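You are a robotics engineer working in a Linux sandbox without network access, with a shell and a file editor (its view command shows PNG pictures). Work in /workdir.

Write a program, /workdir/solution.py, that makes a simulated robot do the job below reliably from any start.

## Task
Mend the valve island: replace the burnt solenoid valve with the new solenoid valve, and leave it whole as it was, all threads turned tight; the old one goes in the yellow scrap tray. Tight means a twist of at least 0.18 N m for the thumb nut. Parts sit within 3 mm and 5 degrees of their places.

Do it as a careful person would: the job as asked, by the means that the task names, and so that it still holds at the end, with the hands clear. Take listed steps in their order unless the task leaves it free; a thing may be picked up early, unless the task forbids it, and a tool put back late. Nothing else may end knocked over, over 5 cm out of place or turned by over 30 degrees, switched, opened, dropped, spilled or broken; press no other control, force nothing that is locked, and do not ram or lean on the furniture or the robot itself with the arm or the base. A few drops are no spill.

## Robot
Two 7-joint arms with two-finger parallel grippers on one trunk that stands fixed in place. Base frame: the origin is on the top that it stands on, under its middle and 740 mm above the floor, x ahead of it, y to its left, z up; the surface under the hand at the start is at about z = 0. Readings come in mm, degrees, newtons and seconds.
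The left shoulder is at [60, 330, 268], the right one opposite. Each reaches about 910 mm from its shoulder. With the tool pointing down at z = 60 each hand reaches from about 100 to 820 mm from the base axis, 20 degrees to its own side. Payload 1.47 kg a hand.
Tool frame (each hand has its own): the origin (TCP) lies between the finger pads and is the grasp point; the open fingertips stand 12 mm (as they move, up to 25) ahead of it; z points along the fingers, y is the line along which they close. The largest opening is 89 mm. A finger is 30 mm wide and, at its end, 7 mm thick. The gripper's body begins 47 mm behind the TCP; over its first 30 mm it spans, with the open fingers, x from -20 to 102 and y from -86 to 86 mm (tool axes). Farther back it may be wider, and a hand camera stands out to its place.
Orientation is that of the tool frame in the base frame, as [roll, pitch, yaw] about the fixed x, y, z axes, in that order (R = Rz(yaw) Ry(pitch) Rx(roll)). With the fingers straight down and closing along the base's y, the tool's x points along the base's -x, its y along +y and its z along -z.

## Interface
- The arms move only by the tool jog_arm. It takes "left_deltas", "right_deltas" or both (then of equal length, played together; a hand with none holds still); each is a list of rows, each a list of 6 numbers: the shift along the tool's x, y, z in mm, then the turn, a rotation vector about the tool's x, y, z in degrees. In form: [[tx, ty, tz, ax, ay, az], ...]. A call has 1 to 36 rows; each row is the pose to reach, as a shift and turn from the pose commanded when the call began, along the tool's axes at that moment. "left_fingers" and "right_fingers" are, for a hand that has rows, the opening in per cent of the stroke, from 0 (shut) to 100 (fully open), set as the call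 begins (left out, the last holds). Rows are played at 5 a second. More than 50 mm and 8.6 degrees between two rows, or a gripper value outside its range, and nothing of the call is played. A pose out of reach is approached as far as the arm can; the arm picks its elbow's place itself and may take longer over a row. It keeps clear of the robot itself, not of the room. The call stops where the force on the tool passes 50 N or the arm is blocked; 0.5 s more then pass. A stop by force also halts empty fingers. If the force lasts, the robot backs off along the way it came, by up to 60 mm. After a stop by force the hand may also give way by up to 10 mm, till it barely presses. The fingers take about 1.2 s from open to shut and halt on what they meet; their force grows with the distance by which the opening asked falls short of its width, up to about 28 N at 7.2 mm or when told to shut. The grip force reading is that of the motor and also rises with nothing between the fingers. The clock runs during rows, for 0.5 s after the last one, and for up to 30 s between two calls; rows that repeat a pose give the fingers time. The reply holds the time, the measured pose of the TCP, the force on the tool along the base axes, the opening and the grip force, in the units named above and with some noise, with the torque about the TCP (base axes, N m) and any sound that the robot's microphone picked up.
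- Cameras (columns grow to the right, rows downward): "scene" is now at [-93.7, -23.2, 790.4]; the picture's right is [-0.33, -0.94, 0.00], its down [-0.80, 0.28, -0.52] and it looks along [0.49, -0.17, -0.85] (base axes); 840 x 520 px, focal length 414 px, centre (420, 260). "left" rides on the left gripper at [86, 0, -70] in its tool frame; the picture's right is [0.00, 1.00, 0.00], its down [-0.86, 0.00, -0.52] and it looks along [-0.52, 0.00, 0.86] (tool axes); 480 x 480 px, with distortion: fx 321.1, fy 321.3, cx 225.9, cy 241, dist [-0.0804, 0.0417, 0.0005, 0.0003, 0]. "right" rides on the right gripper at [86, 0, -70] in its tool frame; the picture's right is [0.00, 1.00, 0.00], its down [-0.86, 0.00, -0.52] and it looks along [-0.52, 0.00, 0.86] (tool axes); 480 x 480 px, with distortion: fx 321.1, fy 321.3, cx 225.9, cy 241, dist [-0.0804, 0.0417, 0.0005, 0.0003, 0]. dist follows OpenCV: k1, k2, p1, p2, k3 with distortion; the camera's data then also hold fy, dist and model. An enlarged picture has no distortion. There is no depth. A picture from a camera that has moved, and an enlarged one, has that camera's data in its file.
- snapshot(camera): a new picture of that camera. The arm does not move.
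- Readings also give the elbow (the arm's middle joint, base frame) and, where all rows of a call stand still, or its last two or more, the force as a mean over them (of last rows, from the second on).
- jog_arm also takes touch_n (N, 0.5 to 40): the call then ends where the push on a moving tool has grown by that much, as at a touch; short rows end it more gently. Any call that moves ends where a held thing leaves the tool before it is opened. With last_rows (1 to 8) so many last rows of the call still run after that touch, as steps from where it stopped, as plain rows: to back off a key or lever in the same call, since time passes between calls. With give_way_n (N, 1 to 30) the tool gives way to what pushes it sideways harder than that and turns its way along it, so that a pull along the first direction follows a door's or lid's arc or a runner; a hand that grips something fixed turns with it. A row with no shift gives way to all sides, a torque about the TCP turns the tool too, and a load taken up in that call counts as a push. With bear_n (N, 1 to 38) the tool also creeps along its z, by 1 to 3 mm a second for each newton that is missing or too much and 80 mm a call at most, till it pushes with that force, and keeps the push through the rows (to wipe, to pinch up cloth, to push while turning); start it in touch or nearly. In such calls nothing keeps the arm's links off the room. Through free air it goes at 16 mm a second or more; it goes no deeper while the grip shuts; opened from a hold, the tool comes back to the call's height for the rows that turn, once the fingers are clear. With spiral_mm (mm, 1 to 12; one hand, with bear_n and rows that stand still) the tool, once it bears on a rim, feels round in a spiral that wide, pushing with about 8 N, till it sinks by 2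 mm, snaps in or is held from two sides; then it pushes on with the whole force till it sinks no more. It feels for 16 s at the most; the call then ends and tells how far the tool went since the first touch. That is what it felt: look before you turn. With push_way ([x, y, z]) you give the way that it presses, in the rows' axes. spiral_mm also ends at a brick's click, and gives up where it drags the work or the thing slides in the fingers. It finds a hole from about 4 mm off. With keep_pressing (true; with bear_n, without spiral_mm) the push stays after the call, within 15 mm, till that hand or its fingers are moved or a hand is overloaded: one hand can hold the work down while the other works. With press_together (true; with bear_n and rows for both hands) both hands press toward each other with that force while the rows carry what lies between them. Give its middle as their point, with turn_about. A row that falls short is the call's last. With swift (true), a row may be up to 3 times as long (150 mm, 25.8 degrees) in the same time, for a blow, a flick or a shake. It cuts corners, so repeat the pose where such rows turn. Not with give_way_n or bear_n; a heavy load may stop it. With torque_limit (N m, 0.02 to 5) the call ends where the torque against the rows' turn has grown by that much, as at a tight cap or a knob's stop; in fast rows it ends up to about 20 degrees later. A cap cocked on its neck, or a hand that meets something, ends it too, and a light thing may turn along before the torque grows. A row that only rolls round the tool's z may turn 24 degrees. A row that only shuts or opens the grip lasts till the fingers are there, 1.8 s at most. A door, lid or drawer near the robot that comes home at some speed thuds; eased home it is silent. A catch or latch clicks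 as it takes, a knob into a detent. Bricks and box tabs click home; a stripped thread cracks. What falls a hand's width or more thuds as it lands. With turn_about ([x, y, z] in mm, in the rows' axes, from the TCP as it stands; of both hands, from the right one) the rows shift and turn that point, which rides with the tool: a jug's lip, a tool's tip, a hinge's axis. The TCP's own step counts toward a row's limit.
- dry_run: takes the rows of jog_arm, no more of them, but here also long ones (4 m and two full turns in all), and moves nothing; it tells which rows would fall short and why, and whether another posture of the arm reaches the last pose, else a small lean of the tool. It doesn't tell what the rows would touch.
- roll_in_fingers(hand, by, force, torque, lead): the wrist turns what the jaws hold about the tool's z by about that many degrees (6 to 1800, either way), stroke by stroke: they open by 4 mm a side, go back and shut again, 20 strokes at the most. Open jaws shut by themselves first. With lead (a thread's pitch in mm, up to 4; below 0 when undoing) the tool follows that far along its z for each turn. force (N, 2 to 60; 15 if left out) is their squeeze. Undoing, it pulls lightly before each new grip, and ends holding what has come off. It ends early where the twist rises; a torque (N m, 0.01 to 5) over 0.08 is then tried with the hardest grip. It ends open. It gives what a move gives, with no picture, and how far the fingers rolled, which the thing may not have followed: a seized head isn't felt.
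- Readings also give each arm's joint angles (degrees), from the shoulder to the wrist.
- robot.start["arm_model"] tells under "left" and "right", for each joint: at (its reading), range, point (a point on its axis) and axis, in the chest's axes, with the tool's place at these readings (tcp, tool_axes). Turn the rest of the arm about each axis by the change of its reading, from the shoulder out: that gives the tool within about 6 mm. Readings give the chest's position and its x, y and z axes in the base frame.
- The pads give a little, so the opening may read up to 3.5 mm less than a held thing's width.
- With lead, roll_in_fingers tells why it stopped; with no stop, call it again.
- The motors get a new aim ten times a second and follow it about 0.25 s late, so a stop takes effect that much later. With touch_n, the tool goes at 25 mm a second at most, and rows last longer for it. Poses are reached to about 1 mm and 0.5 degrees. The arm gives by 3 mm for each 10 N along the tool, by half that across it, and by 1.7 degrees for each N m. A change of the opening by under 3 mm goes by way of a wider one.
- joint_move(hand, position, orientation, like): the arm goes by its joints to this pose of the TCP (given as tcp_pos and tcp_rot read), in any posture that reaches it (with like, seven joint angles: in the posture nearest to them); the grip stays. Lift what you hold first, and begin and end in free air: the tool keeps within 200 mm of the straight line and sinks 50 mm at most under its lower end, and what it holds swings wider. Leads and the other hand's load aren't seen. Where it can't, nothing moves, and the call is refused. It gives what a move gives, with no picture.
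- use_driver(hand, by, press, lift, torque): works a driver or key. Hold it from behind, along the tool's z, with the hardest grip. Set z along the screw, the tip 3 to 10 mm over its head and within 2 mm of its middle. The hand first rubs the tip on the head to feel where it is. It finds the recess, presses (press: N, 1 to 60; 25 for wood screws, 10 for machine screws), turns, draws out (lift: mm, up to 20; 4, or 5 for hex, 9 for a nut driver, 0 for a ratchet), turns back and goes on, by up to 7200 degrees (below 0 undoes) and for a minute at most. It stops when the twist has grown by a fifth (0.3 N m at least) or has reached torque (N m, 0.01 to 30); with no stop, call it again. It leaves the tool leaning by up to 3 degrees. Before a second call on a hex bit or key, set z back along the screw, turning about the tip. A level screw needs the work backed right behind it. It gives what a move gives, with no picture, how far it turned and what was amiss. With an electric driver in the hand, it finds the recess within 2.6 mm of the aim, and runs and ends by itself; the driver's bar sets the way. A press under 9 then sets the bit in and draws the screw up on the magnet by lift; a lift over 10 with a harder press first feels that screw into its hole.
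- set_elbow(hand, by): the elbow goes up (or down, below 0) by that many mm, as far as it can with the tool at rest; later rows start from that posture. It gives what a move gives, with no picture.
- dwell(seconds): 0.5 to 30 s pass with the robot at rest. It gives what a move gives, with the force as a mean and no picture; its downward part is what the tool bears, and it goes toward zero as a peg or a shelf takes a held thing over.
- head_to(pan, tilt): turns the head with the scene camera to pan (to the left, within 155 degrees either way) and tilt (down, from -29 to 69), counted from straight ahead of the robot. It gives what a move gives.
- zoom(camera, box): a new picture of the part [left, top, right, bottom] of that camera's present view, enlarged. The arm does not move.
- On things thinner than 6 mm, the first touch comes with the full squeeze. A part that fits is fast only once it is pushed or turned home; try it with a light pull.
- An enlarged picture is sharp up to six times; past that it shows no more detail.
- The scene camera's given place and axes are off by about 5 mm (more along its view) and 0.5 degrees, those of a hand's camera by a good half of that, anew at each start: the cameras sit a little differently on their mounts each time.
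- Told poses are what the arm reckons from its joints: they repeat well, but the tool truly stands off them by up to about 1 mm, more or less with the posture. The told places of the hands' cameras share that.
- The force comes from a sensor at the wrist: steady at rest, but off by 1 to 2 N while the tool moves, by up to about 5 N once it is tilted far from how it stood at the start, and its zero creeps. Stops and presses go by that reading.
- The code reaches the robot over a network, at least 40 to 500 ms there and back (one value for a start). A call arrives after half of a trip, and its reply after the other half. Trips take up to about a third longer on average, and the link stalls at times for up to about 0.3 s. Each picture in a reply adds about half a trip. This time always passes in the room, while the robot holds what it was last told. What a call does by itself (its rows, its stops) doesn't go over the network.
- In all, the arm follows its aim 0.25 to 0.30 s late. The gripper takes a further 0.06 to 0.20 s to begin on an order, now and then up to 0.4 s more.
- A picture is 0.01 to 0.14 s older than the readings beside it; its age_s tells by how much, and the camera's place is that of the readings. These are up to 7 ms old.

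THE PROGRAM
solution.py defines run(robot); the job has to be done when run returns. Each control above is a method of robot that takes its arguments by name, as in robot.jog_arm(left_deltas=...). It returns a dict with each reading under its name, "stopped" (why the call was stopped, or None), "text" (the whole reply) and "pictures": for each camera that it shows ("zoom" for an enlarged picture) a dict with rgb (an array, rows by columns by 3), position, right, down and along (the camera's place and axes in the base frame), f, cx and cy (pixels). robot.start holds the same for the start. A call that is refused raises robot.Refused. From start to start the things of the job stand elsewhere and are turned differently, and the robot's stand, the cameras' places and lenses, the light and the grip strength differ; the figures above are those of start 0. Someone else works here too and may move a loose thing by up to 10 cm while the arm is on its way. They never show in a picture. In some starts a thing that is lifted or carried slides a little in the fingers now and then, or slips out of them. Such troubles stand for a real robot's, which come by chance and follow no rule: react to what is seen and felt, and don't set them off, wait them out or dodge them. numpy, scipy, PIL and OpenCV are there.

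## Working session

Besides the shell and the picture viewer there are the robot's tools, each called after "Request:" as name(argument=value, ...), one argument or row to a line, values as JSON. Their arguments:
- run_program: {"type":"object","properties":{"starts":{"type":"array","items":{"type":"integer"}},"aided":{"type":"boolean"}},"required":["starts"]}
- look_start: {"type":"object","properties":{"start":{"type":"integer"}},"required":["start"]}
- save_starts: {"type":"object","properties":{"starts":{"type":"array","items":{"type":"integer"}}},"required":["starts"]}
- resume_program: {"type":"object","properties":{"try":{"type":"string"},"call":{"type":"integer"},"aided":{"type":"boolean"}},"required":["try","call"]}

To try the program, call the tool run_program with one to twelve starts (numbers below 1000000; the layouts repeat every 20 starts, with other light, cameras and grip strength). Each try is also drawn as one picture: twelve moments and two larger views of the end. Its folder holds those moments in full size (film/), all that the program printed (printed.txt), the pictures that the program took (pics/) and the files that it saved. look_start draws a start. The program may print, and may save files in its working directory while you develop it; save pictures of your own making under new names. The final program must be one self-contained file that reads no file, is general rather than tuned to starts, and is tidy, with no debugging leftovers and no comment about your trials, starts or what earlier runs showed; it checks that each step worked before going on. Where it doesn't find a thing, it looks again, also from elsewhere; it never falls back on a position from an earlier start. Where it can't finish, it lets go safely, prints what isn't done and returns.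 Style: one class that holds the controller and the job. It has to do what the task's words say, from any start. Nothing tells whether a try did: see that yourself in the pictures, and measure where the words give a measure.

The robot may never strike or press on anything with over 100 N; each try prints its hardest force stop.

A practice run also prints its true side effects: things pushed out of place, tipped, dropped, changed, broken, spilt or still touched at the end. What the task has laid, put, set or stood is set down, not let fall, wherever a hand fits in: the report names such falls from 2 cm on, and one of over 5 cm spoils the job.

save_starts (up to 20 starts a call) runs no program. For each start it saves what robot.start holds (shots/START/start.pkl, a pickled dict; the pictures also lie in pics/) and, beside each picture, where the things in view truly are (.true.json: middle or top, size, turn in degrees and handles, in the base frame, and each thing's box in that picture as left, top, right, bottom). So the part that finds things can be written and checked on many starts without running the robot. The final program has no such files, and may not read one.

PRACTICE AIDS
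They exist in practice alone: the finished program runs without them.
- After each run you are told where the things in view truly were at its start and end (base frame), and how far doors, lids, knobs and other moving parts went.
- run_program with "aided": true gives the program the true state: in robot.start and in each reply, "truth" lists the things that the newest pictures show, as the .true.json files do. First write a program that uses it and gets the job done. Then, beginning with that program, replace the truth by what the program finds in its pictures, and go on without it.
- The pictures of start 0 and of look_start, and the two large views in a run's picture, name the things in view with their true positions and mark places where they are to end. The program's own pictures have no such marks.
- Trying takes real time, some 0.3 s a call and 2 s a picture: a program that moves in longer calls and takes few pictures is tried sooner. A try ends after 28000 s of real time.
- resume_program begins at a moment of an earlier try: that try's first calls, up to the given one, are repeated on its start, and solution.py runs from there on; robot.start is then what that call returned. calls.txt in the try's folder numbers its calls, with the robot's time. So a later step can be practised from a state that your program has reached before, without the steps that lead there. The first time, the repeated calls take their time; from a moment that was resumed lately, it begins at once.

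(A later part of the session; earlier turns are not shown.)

```bash
cd /workdir && ls && cat build.sh && wc -l src/*.py
```

```text
build.sh
pics
runs
shots
solution.py
src
start0
tmp
#!/bin/bash
# build.sh | build.sh dev [expfile] | build.sh resume RUN STEP [expfile]
cd /workdir
cat src/[a-y]_*.py > solution.py
if [ "$1" = dev ]; then cat src/z_dev.py $2 >> solution.py; fi
if [ "$1" = resume ]; then cat src/z_dev.py $4 >> solution.py
python3 -c "
import base64,zlib
print('RESUME = (%r, $3)' % base64.b64encode(zlib.compress(open('runs/$2/state$3.pkl','rb').read())).decode())" >> solution.py; grep "^STEP $3 " runs/$2/log.txt; fi
python3 -m py_compile solution.py && rm -rf __pycache__; wc -l solution.py
  233 src/a_head.py
  217 src/b_motion.py
  243 src/c_vision.py
  313 src/d_find.py
  522 src/e_job.py
  133 src/z_dev.py
 1661 total
```

```bash
cd /workdir && cat src/e_job.py | head -620
```

```text
    # ------------------------------------------------------------------ choosing a grip

    @staticmethod
    def upright_hold(name, turn, lean=0):
        """The tool's pose in a part's frame for its usual grip: turned about the upright, and leaning with the camera up."""
        return frame(z=GRIPS[name][0] - 14, rz=turn) @ frame(ry=-lean) @ frame(z=14) @ DOWN

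    @staticmethod
    def spare_depth(tool, opening):
        """How far the tool may go on along its fingers before the hand is about to touch the table."""
        return (lowest(tool, gripper(opening)) - 1.5) / -tool[2, 2] if tool[2, 2] < -0.45 else -999.0

    @staticmethod
    def pinched(name, hold):
        """From where to where a part reaches between the pads, with the fingertips at a pose in its frame."""
        pads = apply(hold, np.mgrid[-15:16:3, 0:1, -40:1:4].reshape(3, -1).T)[:, None]
        low, high, across = SOLIDS[name][:, 0], SOLIDS[name][:, 1], np.abs(hold[:3, 1]) > 0.5
        between = np.all((pads > low) & (pads < high) | across, axis=2).any(0)
        reach = (SOLIDS[name][between | (np.arange(len(low)) == 0)] - hold[:3, 3]) @ hold[:3, 1]
        return reach.min(), reach.max()

    def holds(self, name, pose):
        """Ways to hold a part that lies so: (cost, the tool's pose in the part's frame, width, is it the usual grip).

        The other grips cost the more, the less they bite and the more tipped they have to leave the part.
        """
        leans = (0, 8, -8, 15) if name in VALVES else (0,)
        for turn, lean in itertools.product(range(0, 360, 90 if name in NUTS else 180), leans):
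            hold = self.upright_hold(name, turn, lean)
            if tilt(pose) < 35 and self.spare_depth(pose @ hold, GRIPS[name][1]) > -1:
                yield abs(lean) / 8, hold, GRIPS[name][1], True
        middle = frame(*SOLIDS[name][0].mean(0)) @ max(FACES, key=lambda face: (pose @ face)[2, 2])
        offsets = [(along, 0) for along in (-55, 55, 0)] if name in LONG else [(0, shift) for shift in range(-9, 10, 3)]
        for turn, lean, (along, shift) in itertools.product(range(0, 360, 90), range(-30, 61, 15), offsets):
            tips = middle @ frame(rz=turn) @ frame(along, ry=-lean) @ frame(shift) @ DOWN
            low, high = self.pinched(name, tips @ frame(z=3))
            width = high - low
            hold = tips @ frame(y=(low + high) / 2, z=-tip_reach(width))
            for rest in sorted(RESTS[name], key=tilt) if width < 60 else []:
                most = min(10, self.spare_depth(pose @ hold, width), self.spare_depth(rest @ hold, width))
                for depth in np.arange(most, -3, -5):
                    cost = 10 + tilt(rest) / 4 - min(depth, 15 - abs(shift), 6) - depth / 10 + abs(lean) / 15
                    yield cost + 5 * (name in LONG and not along), hold @ frame(z=depth), width, False
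                if most > -3:
                    break

    def grasps(self, name, hands, failed=()):
        """The ways in which these hands can take a loose part, best first, but none near a pose that has failed.

        Each is (hand, hold, width, how much wider to open, can the part be fitted as so held).
        """
        pose, queue = self.lies[name], []
        for (cost, hold, width, usual), hand in itertools.product(self.holds(name, pose), hands):
            fit = usual and hand == self.worker and (
                name in NUTS or self.posture(hand, self.homes[name] @ hold) is not None)
            if not fit:
                cost += 15 + norm(pose[:3, 3] - self.base(hand)) / 100 + 5 * (hand != self.worker)
            queue.append((cost, len(queue), None, hand, hold, width, fit))
        heapq.heapify(queue)
        while queue:
            cost, index, room, hand, hold, width, fit = heapq.heappop(queue)
            if room is not None:
                yield hand, hold, width, 10 + min(room, 12), fit
            elif (all(norm(unframe(inv(tool) @ pose @ hold)) > 20 for tool in failed)
                  and (room := self.room_to_grip(hand, pose @ hold, width + 10, name)) > 0):
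                heapq.heappush(queue, (cost + max(0, 12 - room), index, room, hand, hold, width, fit))

    # ------------------------------------------------------------------ handling

    def use(self, hand):
        """Go on with a hand; the one used till now is parked if it is the other."""
        if hand != self.hand:
            self.park(self.hand)
            self.hand = hand

    def approach(self, name, failed):
        """Bring a hand over a loose part, for the best grip that it can get to. Returns that way to take it, or None."""
        for hand, hold, width, gap, fit in itertools.islice(self.grasps(name, HANDS, failed), 40):
            hover = backed(self.lies[name] @ hold, HOVER)
            if self.room_to_grip(hand, hover, 89, name) > 6:
                self.use(hand)
                if self.reach(hover):
                    return hold, width, gap, fit
        return None

    def nudge(self, name):
        """Draw a part out into the open, with the shut fingertips pressing lightly on top of it."""
        def openness(shift):
            points = apply(self.lies[name], extent(name)) + shift
            return min([norm(points[:, :2], axis=1).min() - 100]
                       + [self.gaps(points, other).min() for other in self.lies if other != name])

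        shifts = [apply(frame(rz=turn), [length, 0, 0]) for turn in range(0, 360, 30) for length in (15, 30, 45)]
        shift = max(shifts, key=lambda shift: openness(shift) + openness(shift / 2))
        body = apply(self.lies[name], SHAPES[name][name == "bar"][1])
        top = frame(*body[:, :2].mean(0) + 4 * shift[:2] / norm(shift), body[:, 2].max())
        tools = [(hand, top @ frame(rz=turn) @ frame(ry=-lean) @ frame(z=tip_reach(0)) @ DOWN)
                 for hand in (self.worker, OTHER[self.worker]) for lean in (0, -25, 25) for turn in range(0, 360, 30)]
        rooms = [min(10, *(self.room_to_grip(hand, frame(*way) @ tool, 0, name) for way in (0 * shift, shift)))
                 for hand, tool in tools]
        for room, (hand, tool) in sorted(zip(rooms, tools), key=lambda entry: -entry[0]):
            if room > 0:
                self.use(hand)
                self.fingers(0)
                if self.reach(backed(tool, HOVER)):
                    if self.feel(8 - HOVER, 3, 5) or self.feel(-16, 2):
                        self.play(self.line(frame(*shift) @ self.aim[hand], 3), bear_n=4)
                    self.move(backed(self.aim[hand], HOVER))
                    return self.fingers(89)
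        raise RuntimeError(f"no hand can get at the {name}")

    def close_on(self, name, hold, width, gap):
        """From above, go down round a part and grip it. Tells whether it is held as meant."""
        grasp = self.lies[name] @ hold
        self.move(backed(grasp, HOVER), opening=width + gap)
        self.feel(-HOVER, 6, 5)
        if self.tool()[2, 3] < grasp[2, 3] + 3:
            self.fingers(0)
            if abs(self.read("opening") - width) < 3.6:
                if self.note_held(name, width, grasp, hold):
                    del self.lies[name]
                    return True
                self.held = None
            self.fingers(width + gap)
        self.move(backed(grasp, HOVER))
        return False

    def note_held(self, name, width, grasp, hold):
        """The fingers centre a part, but along their faces it stays where it was. Tells whether a picture agrees."""
        offset = unframe(inv(self.tool()) @ grasp) * [1, 0, 1, 0, 1, 0]
        self.held, self.width = name, width
        self.grip = self.seems = frame(*offset) @ inv(hold)
        view, scale = self.look(name, self.tool() @ self.grip, 15), 1 if self.hand == self.worker else 4
        seems, score = self.sight(view, scale, self.grip)
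        if score > LIKELY:
            self.seems = seems
        rivals = lookalikes(name, self.grip) if tilt(self.tool() @ self.grip) < 20 else []
        return score + 0.1 > max([LIKELY] + [self.sight(view, scale, rival)[1] for rival in rivals])

    def pick(self, name):
        """Take a loose part up. Tells whether it can be fitted as it is held."""
        points, failed = corners(SHAPES[name]), []
        for _ in range(12):
            way = self.approach(name, failed)
            if way is None:
                self.nudge(name)
                failed.clear()
            else:
                believed, pose = self.lies[name], self.verify(name)
                if pose is not None:
                    self.lies[name] = pose
                    if norm(apply(pose, points) - apply(believed, points), axis=1).max() > 9:
                        continue
                    if self.close_on(name, *way[:3]):
                        self.move(backed(self.aim[self.hand], 25))
                        return way[3]
                failed.append(self.lies[name] @ way[0])
            self.search(name)
        raise RuntimeError(f"the {name} cannot be gripped")

    def sight(self, view, scale, start):
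        """The held part's pose in the tool's frame as a view shows it, and how well, if it is so many mm off a start."""
        tool = self.tool()
        reaches = [reach for reach in (12, 8, 4, 2.5, 1.5, 0.8) if reach <= 3 * scale]
        pose, score = self.fit_pose([view], SHAPES[self.held], tool @ start, tool @ PADS,
                                    np.array([0.5, 0.5, 1, 0, 0.8, 0]) * scale, reaches)
        shift = unframe(inv(tool @ PADS) @ pose @ inv(start) @ PADS) * [1, 0, 1, 0, 1, 0]
        return PADS @ frame(*shift) @ inv(PADS) @ start, score

    def regard(self):
        """Look at the held part, and allow for it if it has slid in the fingers."""
        view = self.look(self.held, self.tool() @ self.grip, 15)
        sights = [self.sight(view, scale, self.seems) for scale in (1, 4)]
        if max(score for _, score in sights) < LIKELY + 0.1:
            view = self.look(self.held, self.tool() @ frame(z=20) @ self.grip, 40)
            sights += [self.sight(view, 4, PADS @ frame(z=z, ry=ry) @ inv(PADS) @ self.seems)
                       for z in range(0, 41, 10) for ry in range(-45, 46, 15)]
        seems, score = max(sights, key=lambda sight: sight[1] + 0.1 * (sight is sights[0]))
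        before, after = (apply(inv(self.mount[self.hand]) @ pose, corners(SHAPES[self.held])) for pose in (self.seems, seems))
        if score > LIKELY and np.median(norm(np.cross(before, after), axis=1) / norm(before, axis=1)) > 0.7:
            slide = seems @ inv(self.seems)
            self.grip, self.seems = slide @ self.grip, seems
            if norm(unframe(inv(PADS) @ slide @ PADS)) > 10:
                raise InterruptedError(f"The {self.held} has slid far in the fingers.")

    def height_over(self, pose):
        return (self.tool() @ self.grip)[2, 3] - pose[2, 3]

    def release(self, gap, pose):
        """Open the fingers, and draw them up off the part, which lies at a pose."""
        name, self.held = self.held, None
        self.lies[name] = pose
        self.fingers(self.width + gap)
        self.move(backed(self.aim[self.hand], HOVER))

    def set_down(self, pose, leeway=8.0):
        """Lay the held part at a pose, by touch. Tells whether it could be reached, and was free within a leeway."""
        if not self.reach(raised(pose, 40) @ inv(self.grip)):
            return False
        self.regard()
        self.move(raised(pose, 40) @ inv(self.grip))
        if not (self.feel(-26, 5, 5) or self.feel(-24, 3)) or self.height_over(pose) > leeway:
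            self.move(raised(self.aim[self.hand], 15))
            return False
        self.release(12, pose)
        return True

    def lower(self):
        """Let the held part down onto whatever is under it, ready to be let go. Returns its pose there."""
        self.held = None
        self.feel(-self.tool()[2, 3], 4, 5)
        return self.tool() @ self.grip

    def best_rest(self):
        """The most upright way in which the part can be laid down as it is held."""
        return max(RESTS[self.held], key=lambda rest: min(self.spare_depth(rest @ inv(self.grip), self.width), -4) - tilt(rest) / 90)

    def bare_places(self, name):
        """Poses with enough bare table round them for a part, nearest first; a long part rather lies along the island."""
        free = self.bare.copy()
        for other in self.lies:
            free &= self.gaps(self.cells, other) > (35 if other == "new valve" else 5)
        length = np.ptp(corners(SHAPES[name]), axis=0).max()
        half = (np.array([length, 20 if name in LONG else length]) + 50) // 20 + 0.5
        around = np.mgrid[-15:16, -15:16].transpose(1, 2, 0)
        for turns in np.reshape((0, 180, 90, 270, 45, 225, 135, 315), (4 if name in LONG else 1, -1)):
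            covered = np.all(np.abs(around @ frame(rz=turns[0])[:2, :2]) < half, axis=-1)
            roomy = cv2.erode(free.astype(np.uint8), covered.astype(np.uint8), borderValue=0) > 0
            places = self.cells[roomy & (norm(self.cells - self.base(self.worker), axis=-1) > 235)]
            places = places[np.argsort(norm(places - self.tool()[:3, 3], axis=1))]
            for place, turn in itertools.product(places[::3], turns):
                yield frame(*place, rz=bearing(self.island[:3, 0]) + turn)

    def put_aside(self):
        """Lay the held part, as upright as may be, at the nearest place where the working hand can take it again."""
        name, rest = self.held, self.best_rest()
        holds = sorted(self.holds(name, rest), key=lambda hold: hold[0])[:2]
        tried = []
        for place in self.bare_places(name):
            pose = place @ rest
            if (len(tried) < 5 and all(norm((place - other)[:2, 3]) > 50 for other in tried)
                    and self.room_to_grip(self.hand, pose @ inv(self.grip), self.width + 14, name) > 18
                    and any(self.room_to_grip(self.worker, pose @ hold, width + 14, name) > 18 for _, hold, width, _ in holds)):
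                if self.set_down(pose, 8 + 8 * len(tried)):
                    return
                tried.append(place)
        raise RuntimeError(f"there is no room for the {name}")

    def pass_over(self):
        """Let the other hand take the part from the one that holds it still. Tells whether it has."""
        name, giver, grip, held_width = self.held, self.hand, self.grip, self.width
        self.held, self.lies[name], self.hand = None, self.tool() @ grip, OTHER[giver]
        for _, hold, width, _, _ in itertools.islice(self.grasps(name, [self.hand]), 3):
            if self.reach(backed(self.lies[name] @ hold, HOVER)) and self.close_on(name, hold, width, 26):
                pose, self.hand, self.width, taken_width = self.tool() @ self.grip, giver, held_width, self.width
                self.release(26, pose)
                self.use(OTHER[giver])
                self.held, self.width = name, taken_width
                del self.lies[name]
                return True
        self.use(giver)
        self.held = name
        del self.lies[name]
        return False

    def hand_over(self):
        """Roll the held bridge or bar a quarter turn toward upright, by way of the other hand."""
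        name, rest = self.held, self.best_rest()
        roll = np.degrees(np.arctan2(rest[2, 1], rest[2, 2]))
        toward = np.sign(self.base()[1])
        for x, z, y, yaw in itertools.product((330, 260, 400), (130, 190), (0, -80, 80), (0, 180, 30, 210, -30, 150)):
            pose = frame(x, y, z, rz=yaw) @ frame(rx=roll - np.copysign(50, roll))
            tool = pose @ inv(self.grip)
            if tool[1, 2] * toward < 0 and self.room(tool) > 30 and self.reach(tool):
                self.regard()
                if self.pass_over():
                    return
        raise RuntimeError(f"the {name} cannot be passed to the other hand")

    def rearrange(self):
        """Lay the held part down so that it can be gripped better, and see how it has come to lie."""
        name = self.held
        if name in LONG and tilt(self.best_rest()) > 45:
            self.hand_over()
        self.put_aside()
        self.search(name)

    def recover(self, name, mishaps):
        """After so many mishaps in a row: lay the part aside if it is still held and comes free, else let it be.

        Then see how it lies, and the loose parts next to it, which it may have hit.
        """
        if self.held and mishaps < 3 and not self.feel(30, 15, 5):
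            self.put_aside()
        else:
            if self.held:
                self.lies[name] = self.lower()
            self.fingers(min(89, max(self.width, self.read("opening")) + 7))
            self.feel(30, 15, 5)
        self.fingers(89)
        self.search(name)
        points = apply(self.lies[name], extent(name))
        for other in [other for other in RESTS if other != name and other in self.lies]:
            if not self.seated(other, self.lies[other]) and self.gaps(points, other).min() < 20:
                self.search(other)

    def carry(self, name, deliver):
        """Take a part and deliver it; if it gets away, find it and take it anew."""
        mishaps = 0
        for _ in range(16):
            try:
                if mishaps:
                    self.recover(name, mishaps)
                    mishaps = 0
                if self.seated(name, self.lies[name]):
                    self.unscrew(name) if name in NUTS else self.pull_out(name)
                elif deliver == self.put_aside and np.allclose(self.lies[name][2], (0, 0, 1, 0), atol=0.01):
                    return
                elif not self.pick(name):
                    self.rearrange()
                    continue
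                return deliver()
            except InterruptedError as trouble:
                print(trouble)
                mishaps += 1
        raise RuntimeError(f"the {name} cannot be carried")

    # ------------------------------------------------------------------ work on the island

    def grip_seated(self, name, turn):
        hold = self.upright_hold(name, turn)
        for _ in range(3):
            self.travel(raised(self.lies[name] @ hold, HOVER))
            if self.close_on(name, hold, GRIPS[name][1], 7):
                return
        raise RuntimeError(f"the {name} cannot be gripped in its seat")

    def pull_out(self, name):
        """Draw a part straight up out of its seat."""
        facing = bearing(self.lies[name][:3, 0]) - self.azimuth(self.lies[name])
        self.grip_seated(name, 0 if abs(wrap(facing)) < 90 else 180)
        if self.feel(GRIPS[name][2] + 12, 35, 5):
            raise RuntimeError(f"the {name} does not come out")
        self.move(raised(self.aim[self.hand], max(0.0, 95 - self.height_over(self.island))))
        self.regard()

    def enter(self, home, rest, force):
        """Feel the held part into its seat and push it down to a height. Tells the force while it hung free."""
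        entry = GRIPS[self.held][2]
        over = max(entry + 8, 96 - home[2, 3])
        self.travel(raised(home, over) @ inv(self.grip))
        for attempt in range(5):
            self.regard()
            self.move(raised(home, over) @ inv(self.grip))
            slack = self.read("ft_force")[2]
            if not self.feel(entry + 3 - over, 5, 5):
                self.feel(-entry - 5, 4)
            if attempt and abs(self.height_over(home) - entry) < 4:
                down = inv(self.aim[self.hand])[:3, :3] @ [0, 0, -1]
                self.play([self.aim[self.hand]] * 2, bear_n=8, spiral_mm=2 + attempt, push_way=down.tolist())
            if self.height_over(home) < entry + 2:
                self.feel(rest - self.height_over(home) - force / 2.5, force)
            if self.height_over(home) < rest + 3.5:
                return slack
            if self.feel(over - self.height_over(home), 20, 5):
                break
        raise InterruptedError(f"The {self.held} does not go into its seat.")

    def leave_seated(self):
        """Let go of the part in its seat, and look whether it lies there."""
        name = self.held
        self.release(7, self.homes[name])
        pose = self.verify(name)
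        if pose is not None and not self.seated(name, pose):
            self.lies[name] = pose
            raise InterruptedError(f"The {name} is not in its seat.")

    def plug_in(self):
        """Push the held valve or bridge home, and try it with a light pull."""
        name, home = self.held, self.homes[self.held]
        for force in (20, 26, 32):
            slack = self.enter(home, 0, force)
            seated = raised(self.aim[self.hand], self.tool()[2, 3] - self.aim[self.hand][2, 3])
            if any(self.weigh(raised(seated, by)) < slack - 3 for by in (1.2, 2.1, 3)):
                self.weigh(raised(seated, -2))
                return self.leave_seated()
        raise RuntimeError(f"the {name} does not snap home")

    def lay_bar(self):
        self.enter(self.homes["bar"], 0, 6)
        self.leave_seated()

    def scrap(self):
        """Set the held valve down in the middle of the tray."""
        for _ in range(4):
            tray = self.lies["tray"]
            poses = [tray @ frame(z=TRAY_FLOOR, rz=turn) for turn in range(0, 360, 30)]
            pose = max(poses, key=lambda pose: min(15, self.room(raised(pose, 20) @ inv(self.grip))))
            self.travel(raised(pose, 100) @ inv(self.grip))
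            seen, score = self.fit_flat([self.look("tray", tray, 30)], SHAPES["tray"], [tray], (20, 12, 6, 4))[0]
            if score < LIKELY:
                self.search("tray")
                continue
            self.lies["tray"] = seen
            if self.set_down(seen @ inv(tray) @ pose):
                return
        raise RuntimeError("the burnt valve cannot be set down in the tray")

    # ------------------------------------------------------------------ the thumb nuts

    def stroke_ends(self, name):
        """The least and the greatest heading for turning a nut at which opening fingers miss the post beside it."""
        azimuth = self.azimuth(self.homes[name])
        post = bearing(self.island[:3, :3] @ [-17 * np.sign(HOMES[name][0, 3]), 20, 0])
        return [next(azimuth + sense * turn for turn in range(WRIST_TURN - 4, 60, -2)
                     if not 32 < abs(wrap(2 * (azimuth + sense * turn + 90 - post))) < 94) for sense in (-1, 1)]

    def roll(self, name, start, end, rise, step=23.0):
        """The tool's poses on a nut's axis from one heading to another, so far over the usual height."""
        place = self.homes[name][:3, 3] + [0, 0, TURNING_HEIGHT + rise]
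        return [frame(*place, rz=heading) @ DOWN for heading in np.linspace(start, end, int(abs(end - start) / step) + 2)]

    def heading(self, name):
        azimuth = self.azimuth(self.homes[name])
        return azimuth + wrap(bearing(self.aim[self.hand][:3, 0]) - azimuth)

    def wind_back(self, name, end, rise=0.0):
        """Open the fingers and turn the wrist to a heading, high enough to pass the post."""
        rows = self.roll(name, self.heading(name), end, max(rise, 3.5)) + self.roll(name, end, end, rise)[:1]
        if not self.play([self.aim[self.hand]] + rows, GRIPS[name][1] + 7):
            raise InterruptedError("The hand met something on its way.")

    def stroke(self, name, start, end, rise, step, limit):
        """Take a fresh grip on a nut and turn it. Tells whether the twist rose to the limit."""
        self.wind_back(name, start)
        stopped = not self.play([self.aim[self.hand]] + self.roll(name, start, end, rise, step), 0, torque_limit=limit)
        if abs(self.read("opening") - GRIPS[name][1]) > 3.6:
            raise InterruptedError(f"The {name} is not between the fingers.")
        return stopped

    def unscrew(self, name):
        """Turn a nut off, stroke by stroke, till a light pull lifts it."""
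        low, high = self.stroke_ends(name)
        lead, risen = PITCH * (high - low) / 360, (self.lies[name] - self.homes[name])[2, 3]
        self.grip_seated(name, low - bearing(self.lies[name][:3, 0]))
        self.held, self.lies[name] = None, self.homes[name]
        self.wind_back(name, low)
        slack = self.weigh(self.aim[self.hand])
        for _ in range(18):
            if self.stroke(name, low, high, lead, 23, 1.5):
                raise RuntimeError(f"the {name} does not turn")
            risen += lead
            if risen > THREAD and self.weigh(raised(self.aim[self.hand], 3)) > slack - 3 and not self.feel(16, 8, 4):
                del self.lies[name]
                self.note_held(name, GRIPS[name][1], self.tool(), self.upright_hold(name, 0))
                self.move(raised(self.aim[self.hand], 12))
                return
        raise RuntimeError(f"the {name} does not come off")

    def screw_on(self):
        """Set the held nut on its stud and turn it down till it is tight.

        A stroke ends at the first peak of the twist, so the firm one is given several times.
        """
        name, home = self.held, self.homes[self.held]
        low, high = self.stroke_ends(name)
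        self.enter(frame(*home[:3, 3], rz=high - bearing(inv(self.grip)[:3, 0])), THREAD, 6)
        self.held, self.lies[name], sunk = None, home, 0.0
        for _ in range(20):
            stopped = self.stroke(name, high, low, -0.7 if sunk else -1.5, 23, 0.1)
            sunk += PITCH * (high - self.heading(name)) / 360
            if stopped and self.stroke(name, high, high - 60, 0, 3, TIGHT):
                if sunk < THREAD - 2:
                    raise InterruptedError(f"The {name} jams before it is down.")
                for _ in range(3):
                    self.stroke(name, high, high - 60, 0, 3, FIRM)
                return self.wind_back(name, self.heading(name), HOVER / 2)
        raise RuntimeError(f"the {name} does not get tight")

    # ------------------------------------------------------------------ the job

    def let_go(self):
        """Set down what is held, at a bare place or else where the hand is, and draw the open hand up."""
        try:
            if self.held:
                self.put_aside()
        except Exception as trouble:
            print(trouble)
        if self.held:
            self.lower()
        self.fingers(min(89.0, self.read("opening") + 8))
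        self.play(self.line(raised(self.aim[self.hand], max(0.0, 220 - self.aim[self.hand][2, 3]))))

    def steps(self):
        return [("look round", self.survey),
                ("take the contact bridge off", lambda: self.carry("bridge", self.put_aside)),
                ("take the nut at A off", lambda: self.carry(NUTS[0], self.put_aside)),
                ("take the nut at E off", lambda: self.carry(NUTS[1], self.put_aside)),
                ("take the clamp bar off", lambda: self.carry("bar", self.put_aside)),
                ("find the burnt valve", self.find_burnt_valve),
                ("put the burnt valve in the tray", lambda: self.carry("burnt valve", self.scrap)),
                ("plug the new valve in", lambda: self.carry("new valve", self.plug_in)),
                ("lay the clamp bar on", lambda: self.carry("bar", self.lay_bar)),
                ("tighten the nut at A", lambda: self.carry(NUTS[0], self.screw_on)),
                ("tighten the nut at E", lambda: self.carry(NUTS[1], self.screw_on)),
                ("plug the contact bridge on", lambda: self.carry("bridge", self.plug_in))]

    def mend(self):
        steps = self.steps()
        for index, (words, step) in enumerate(steps):
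            try:
                step()
            except Exception as trouble:
                print(f"Stopped: {str(trouble).rstrip('.')}. Not done: {'; '.join(words for words, _ in steps[index:])}.")
                break
            print("Done:", words)
        self.let_go()


def run(robot):
    ValveIslandMender(robot).mend()
```

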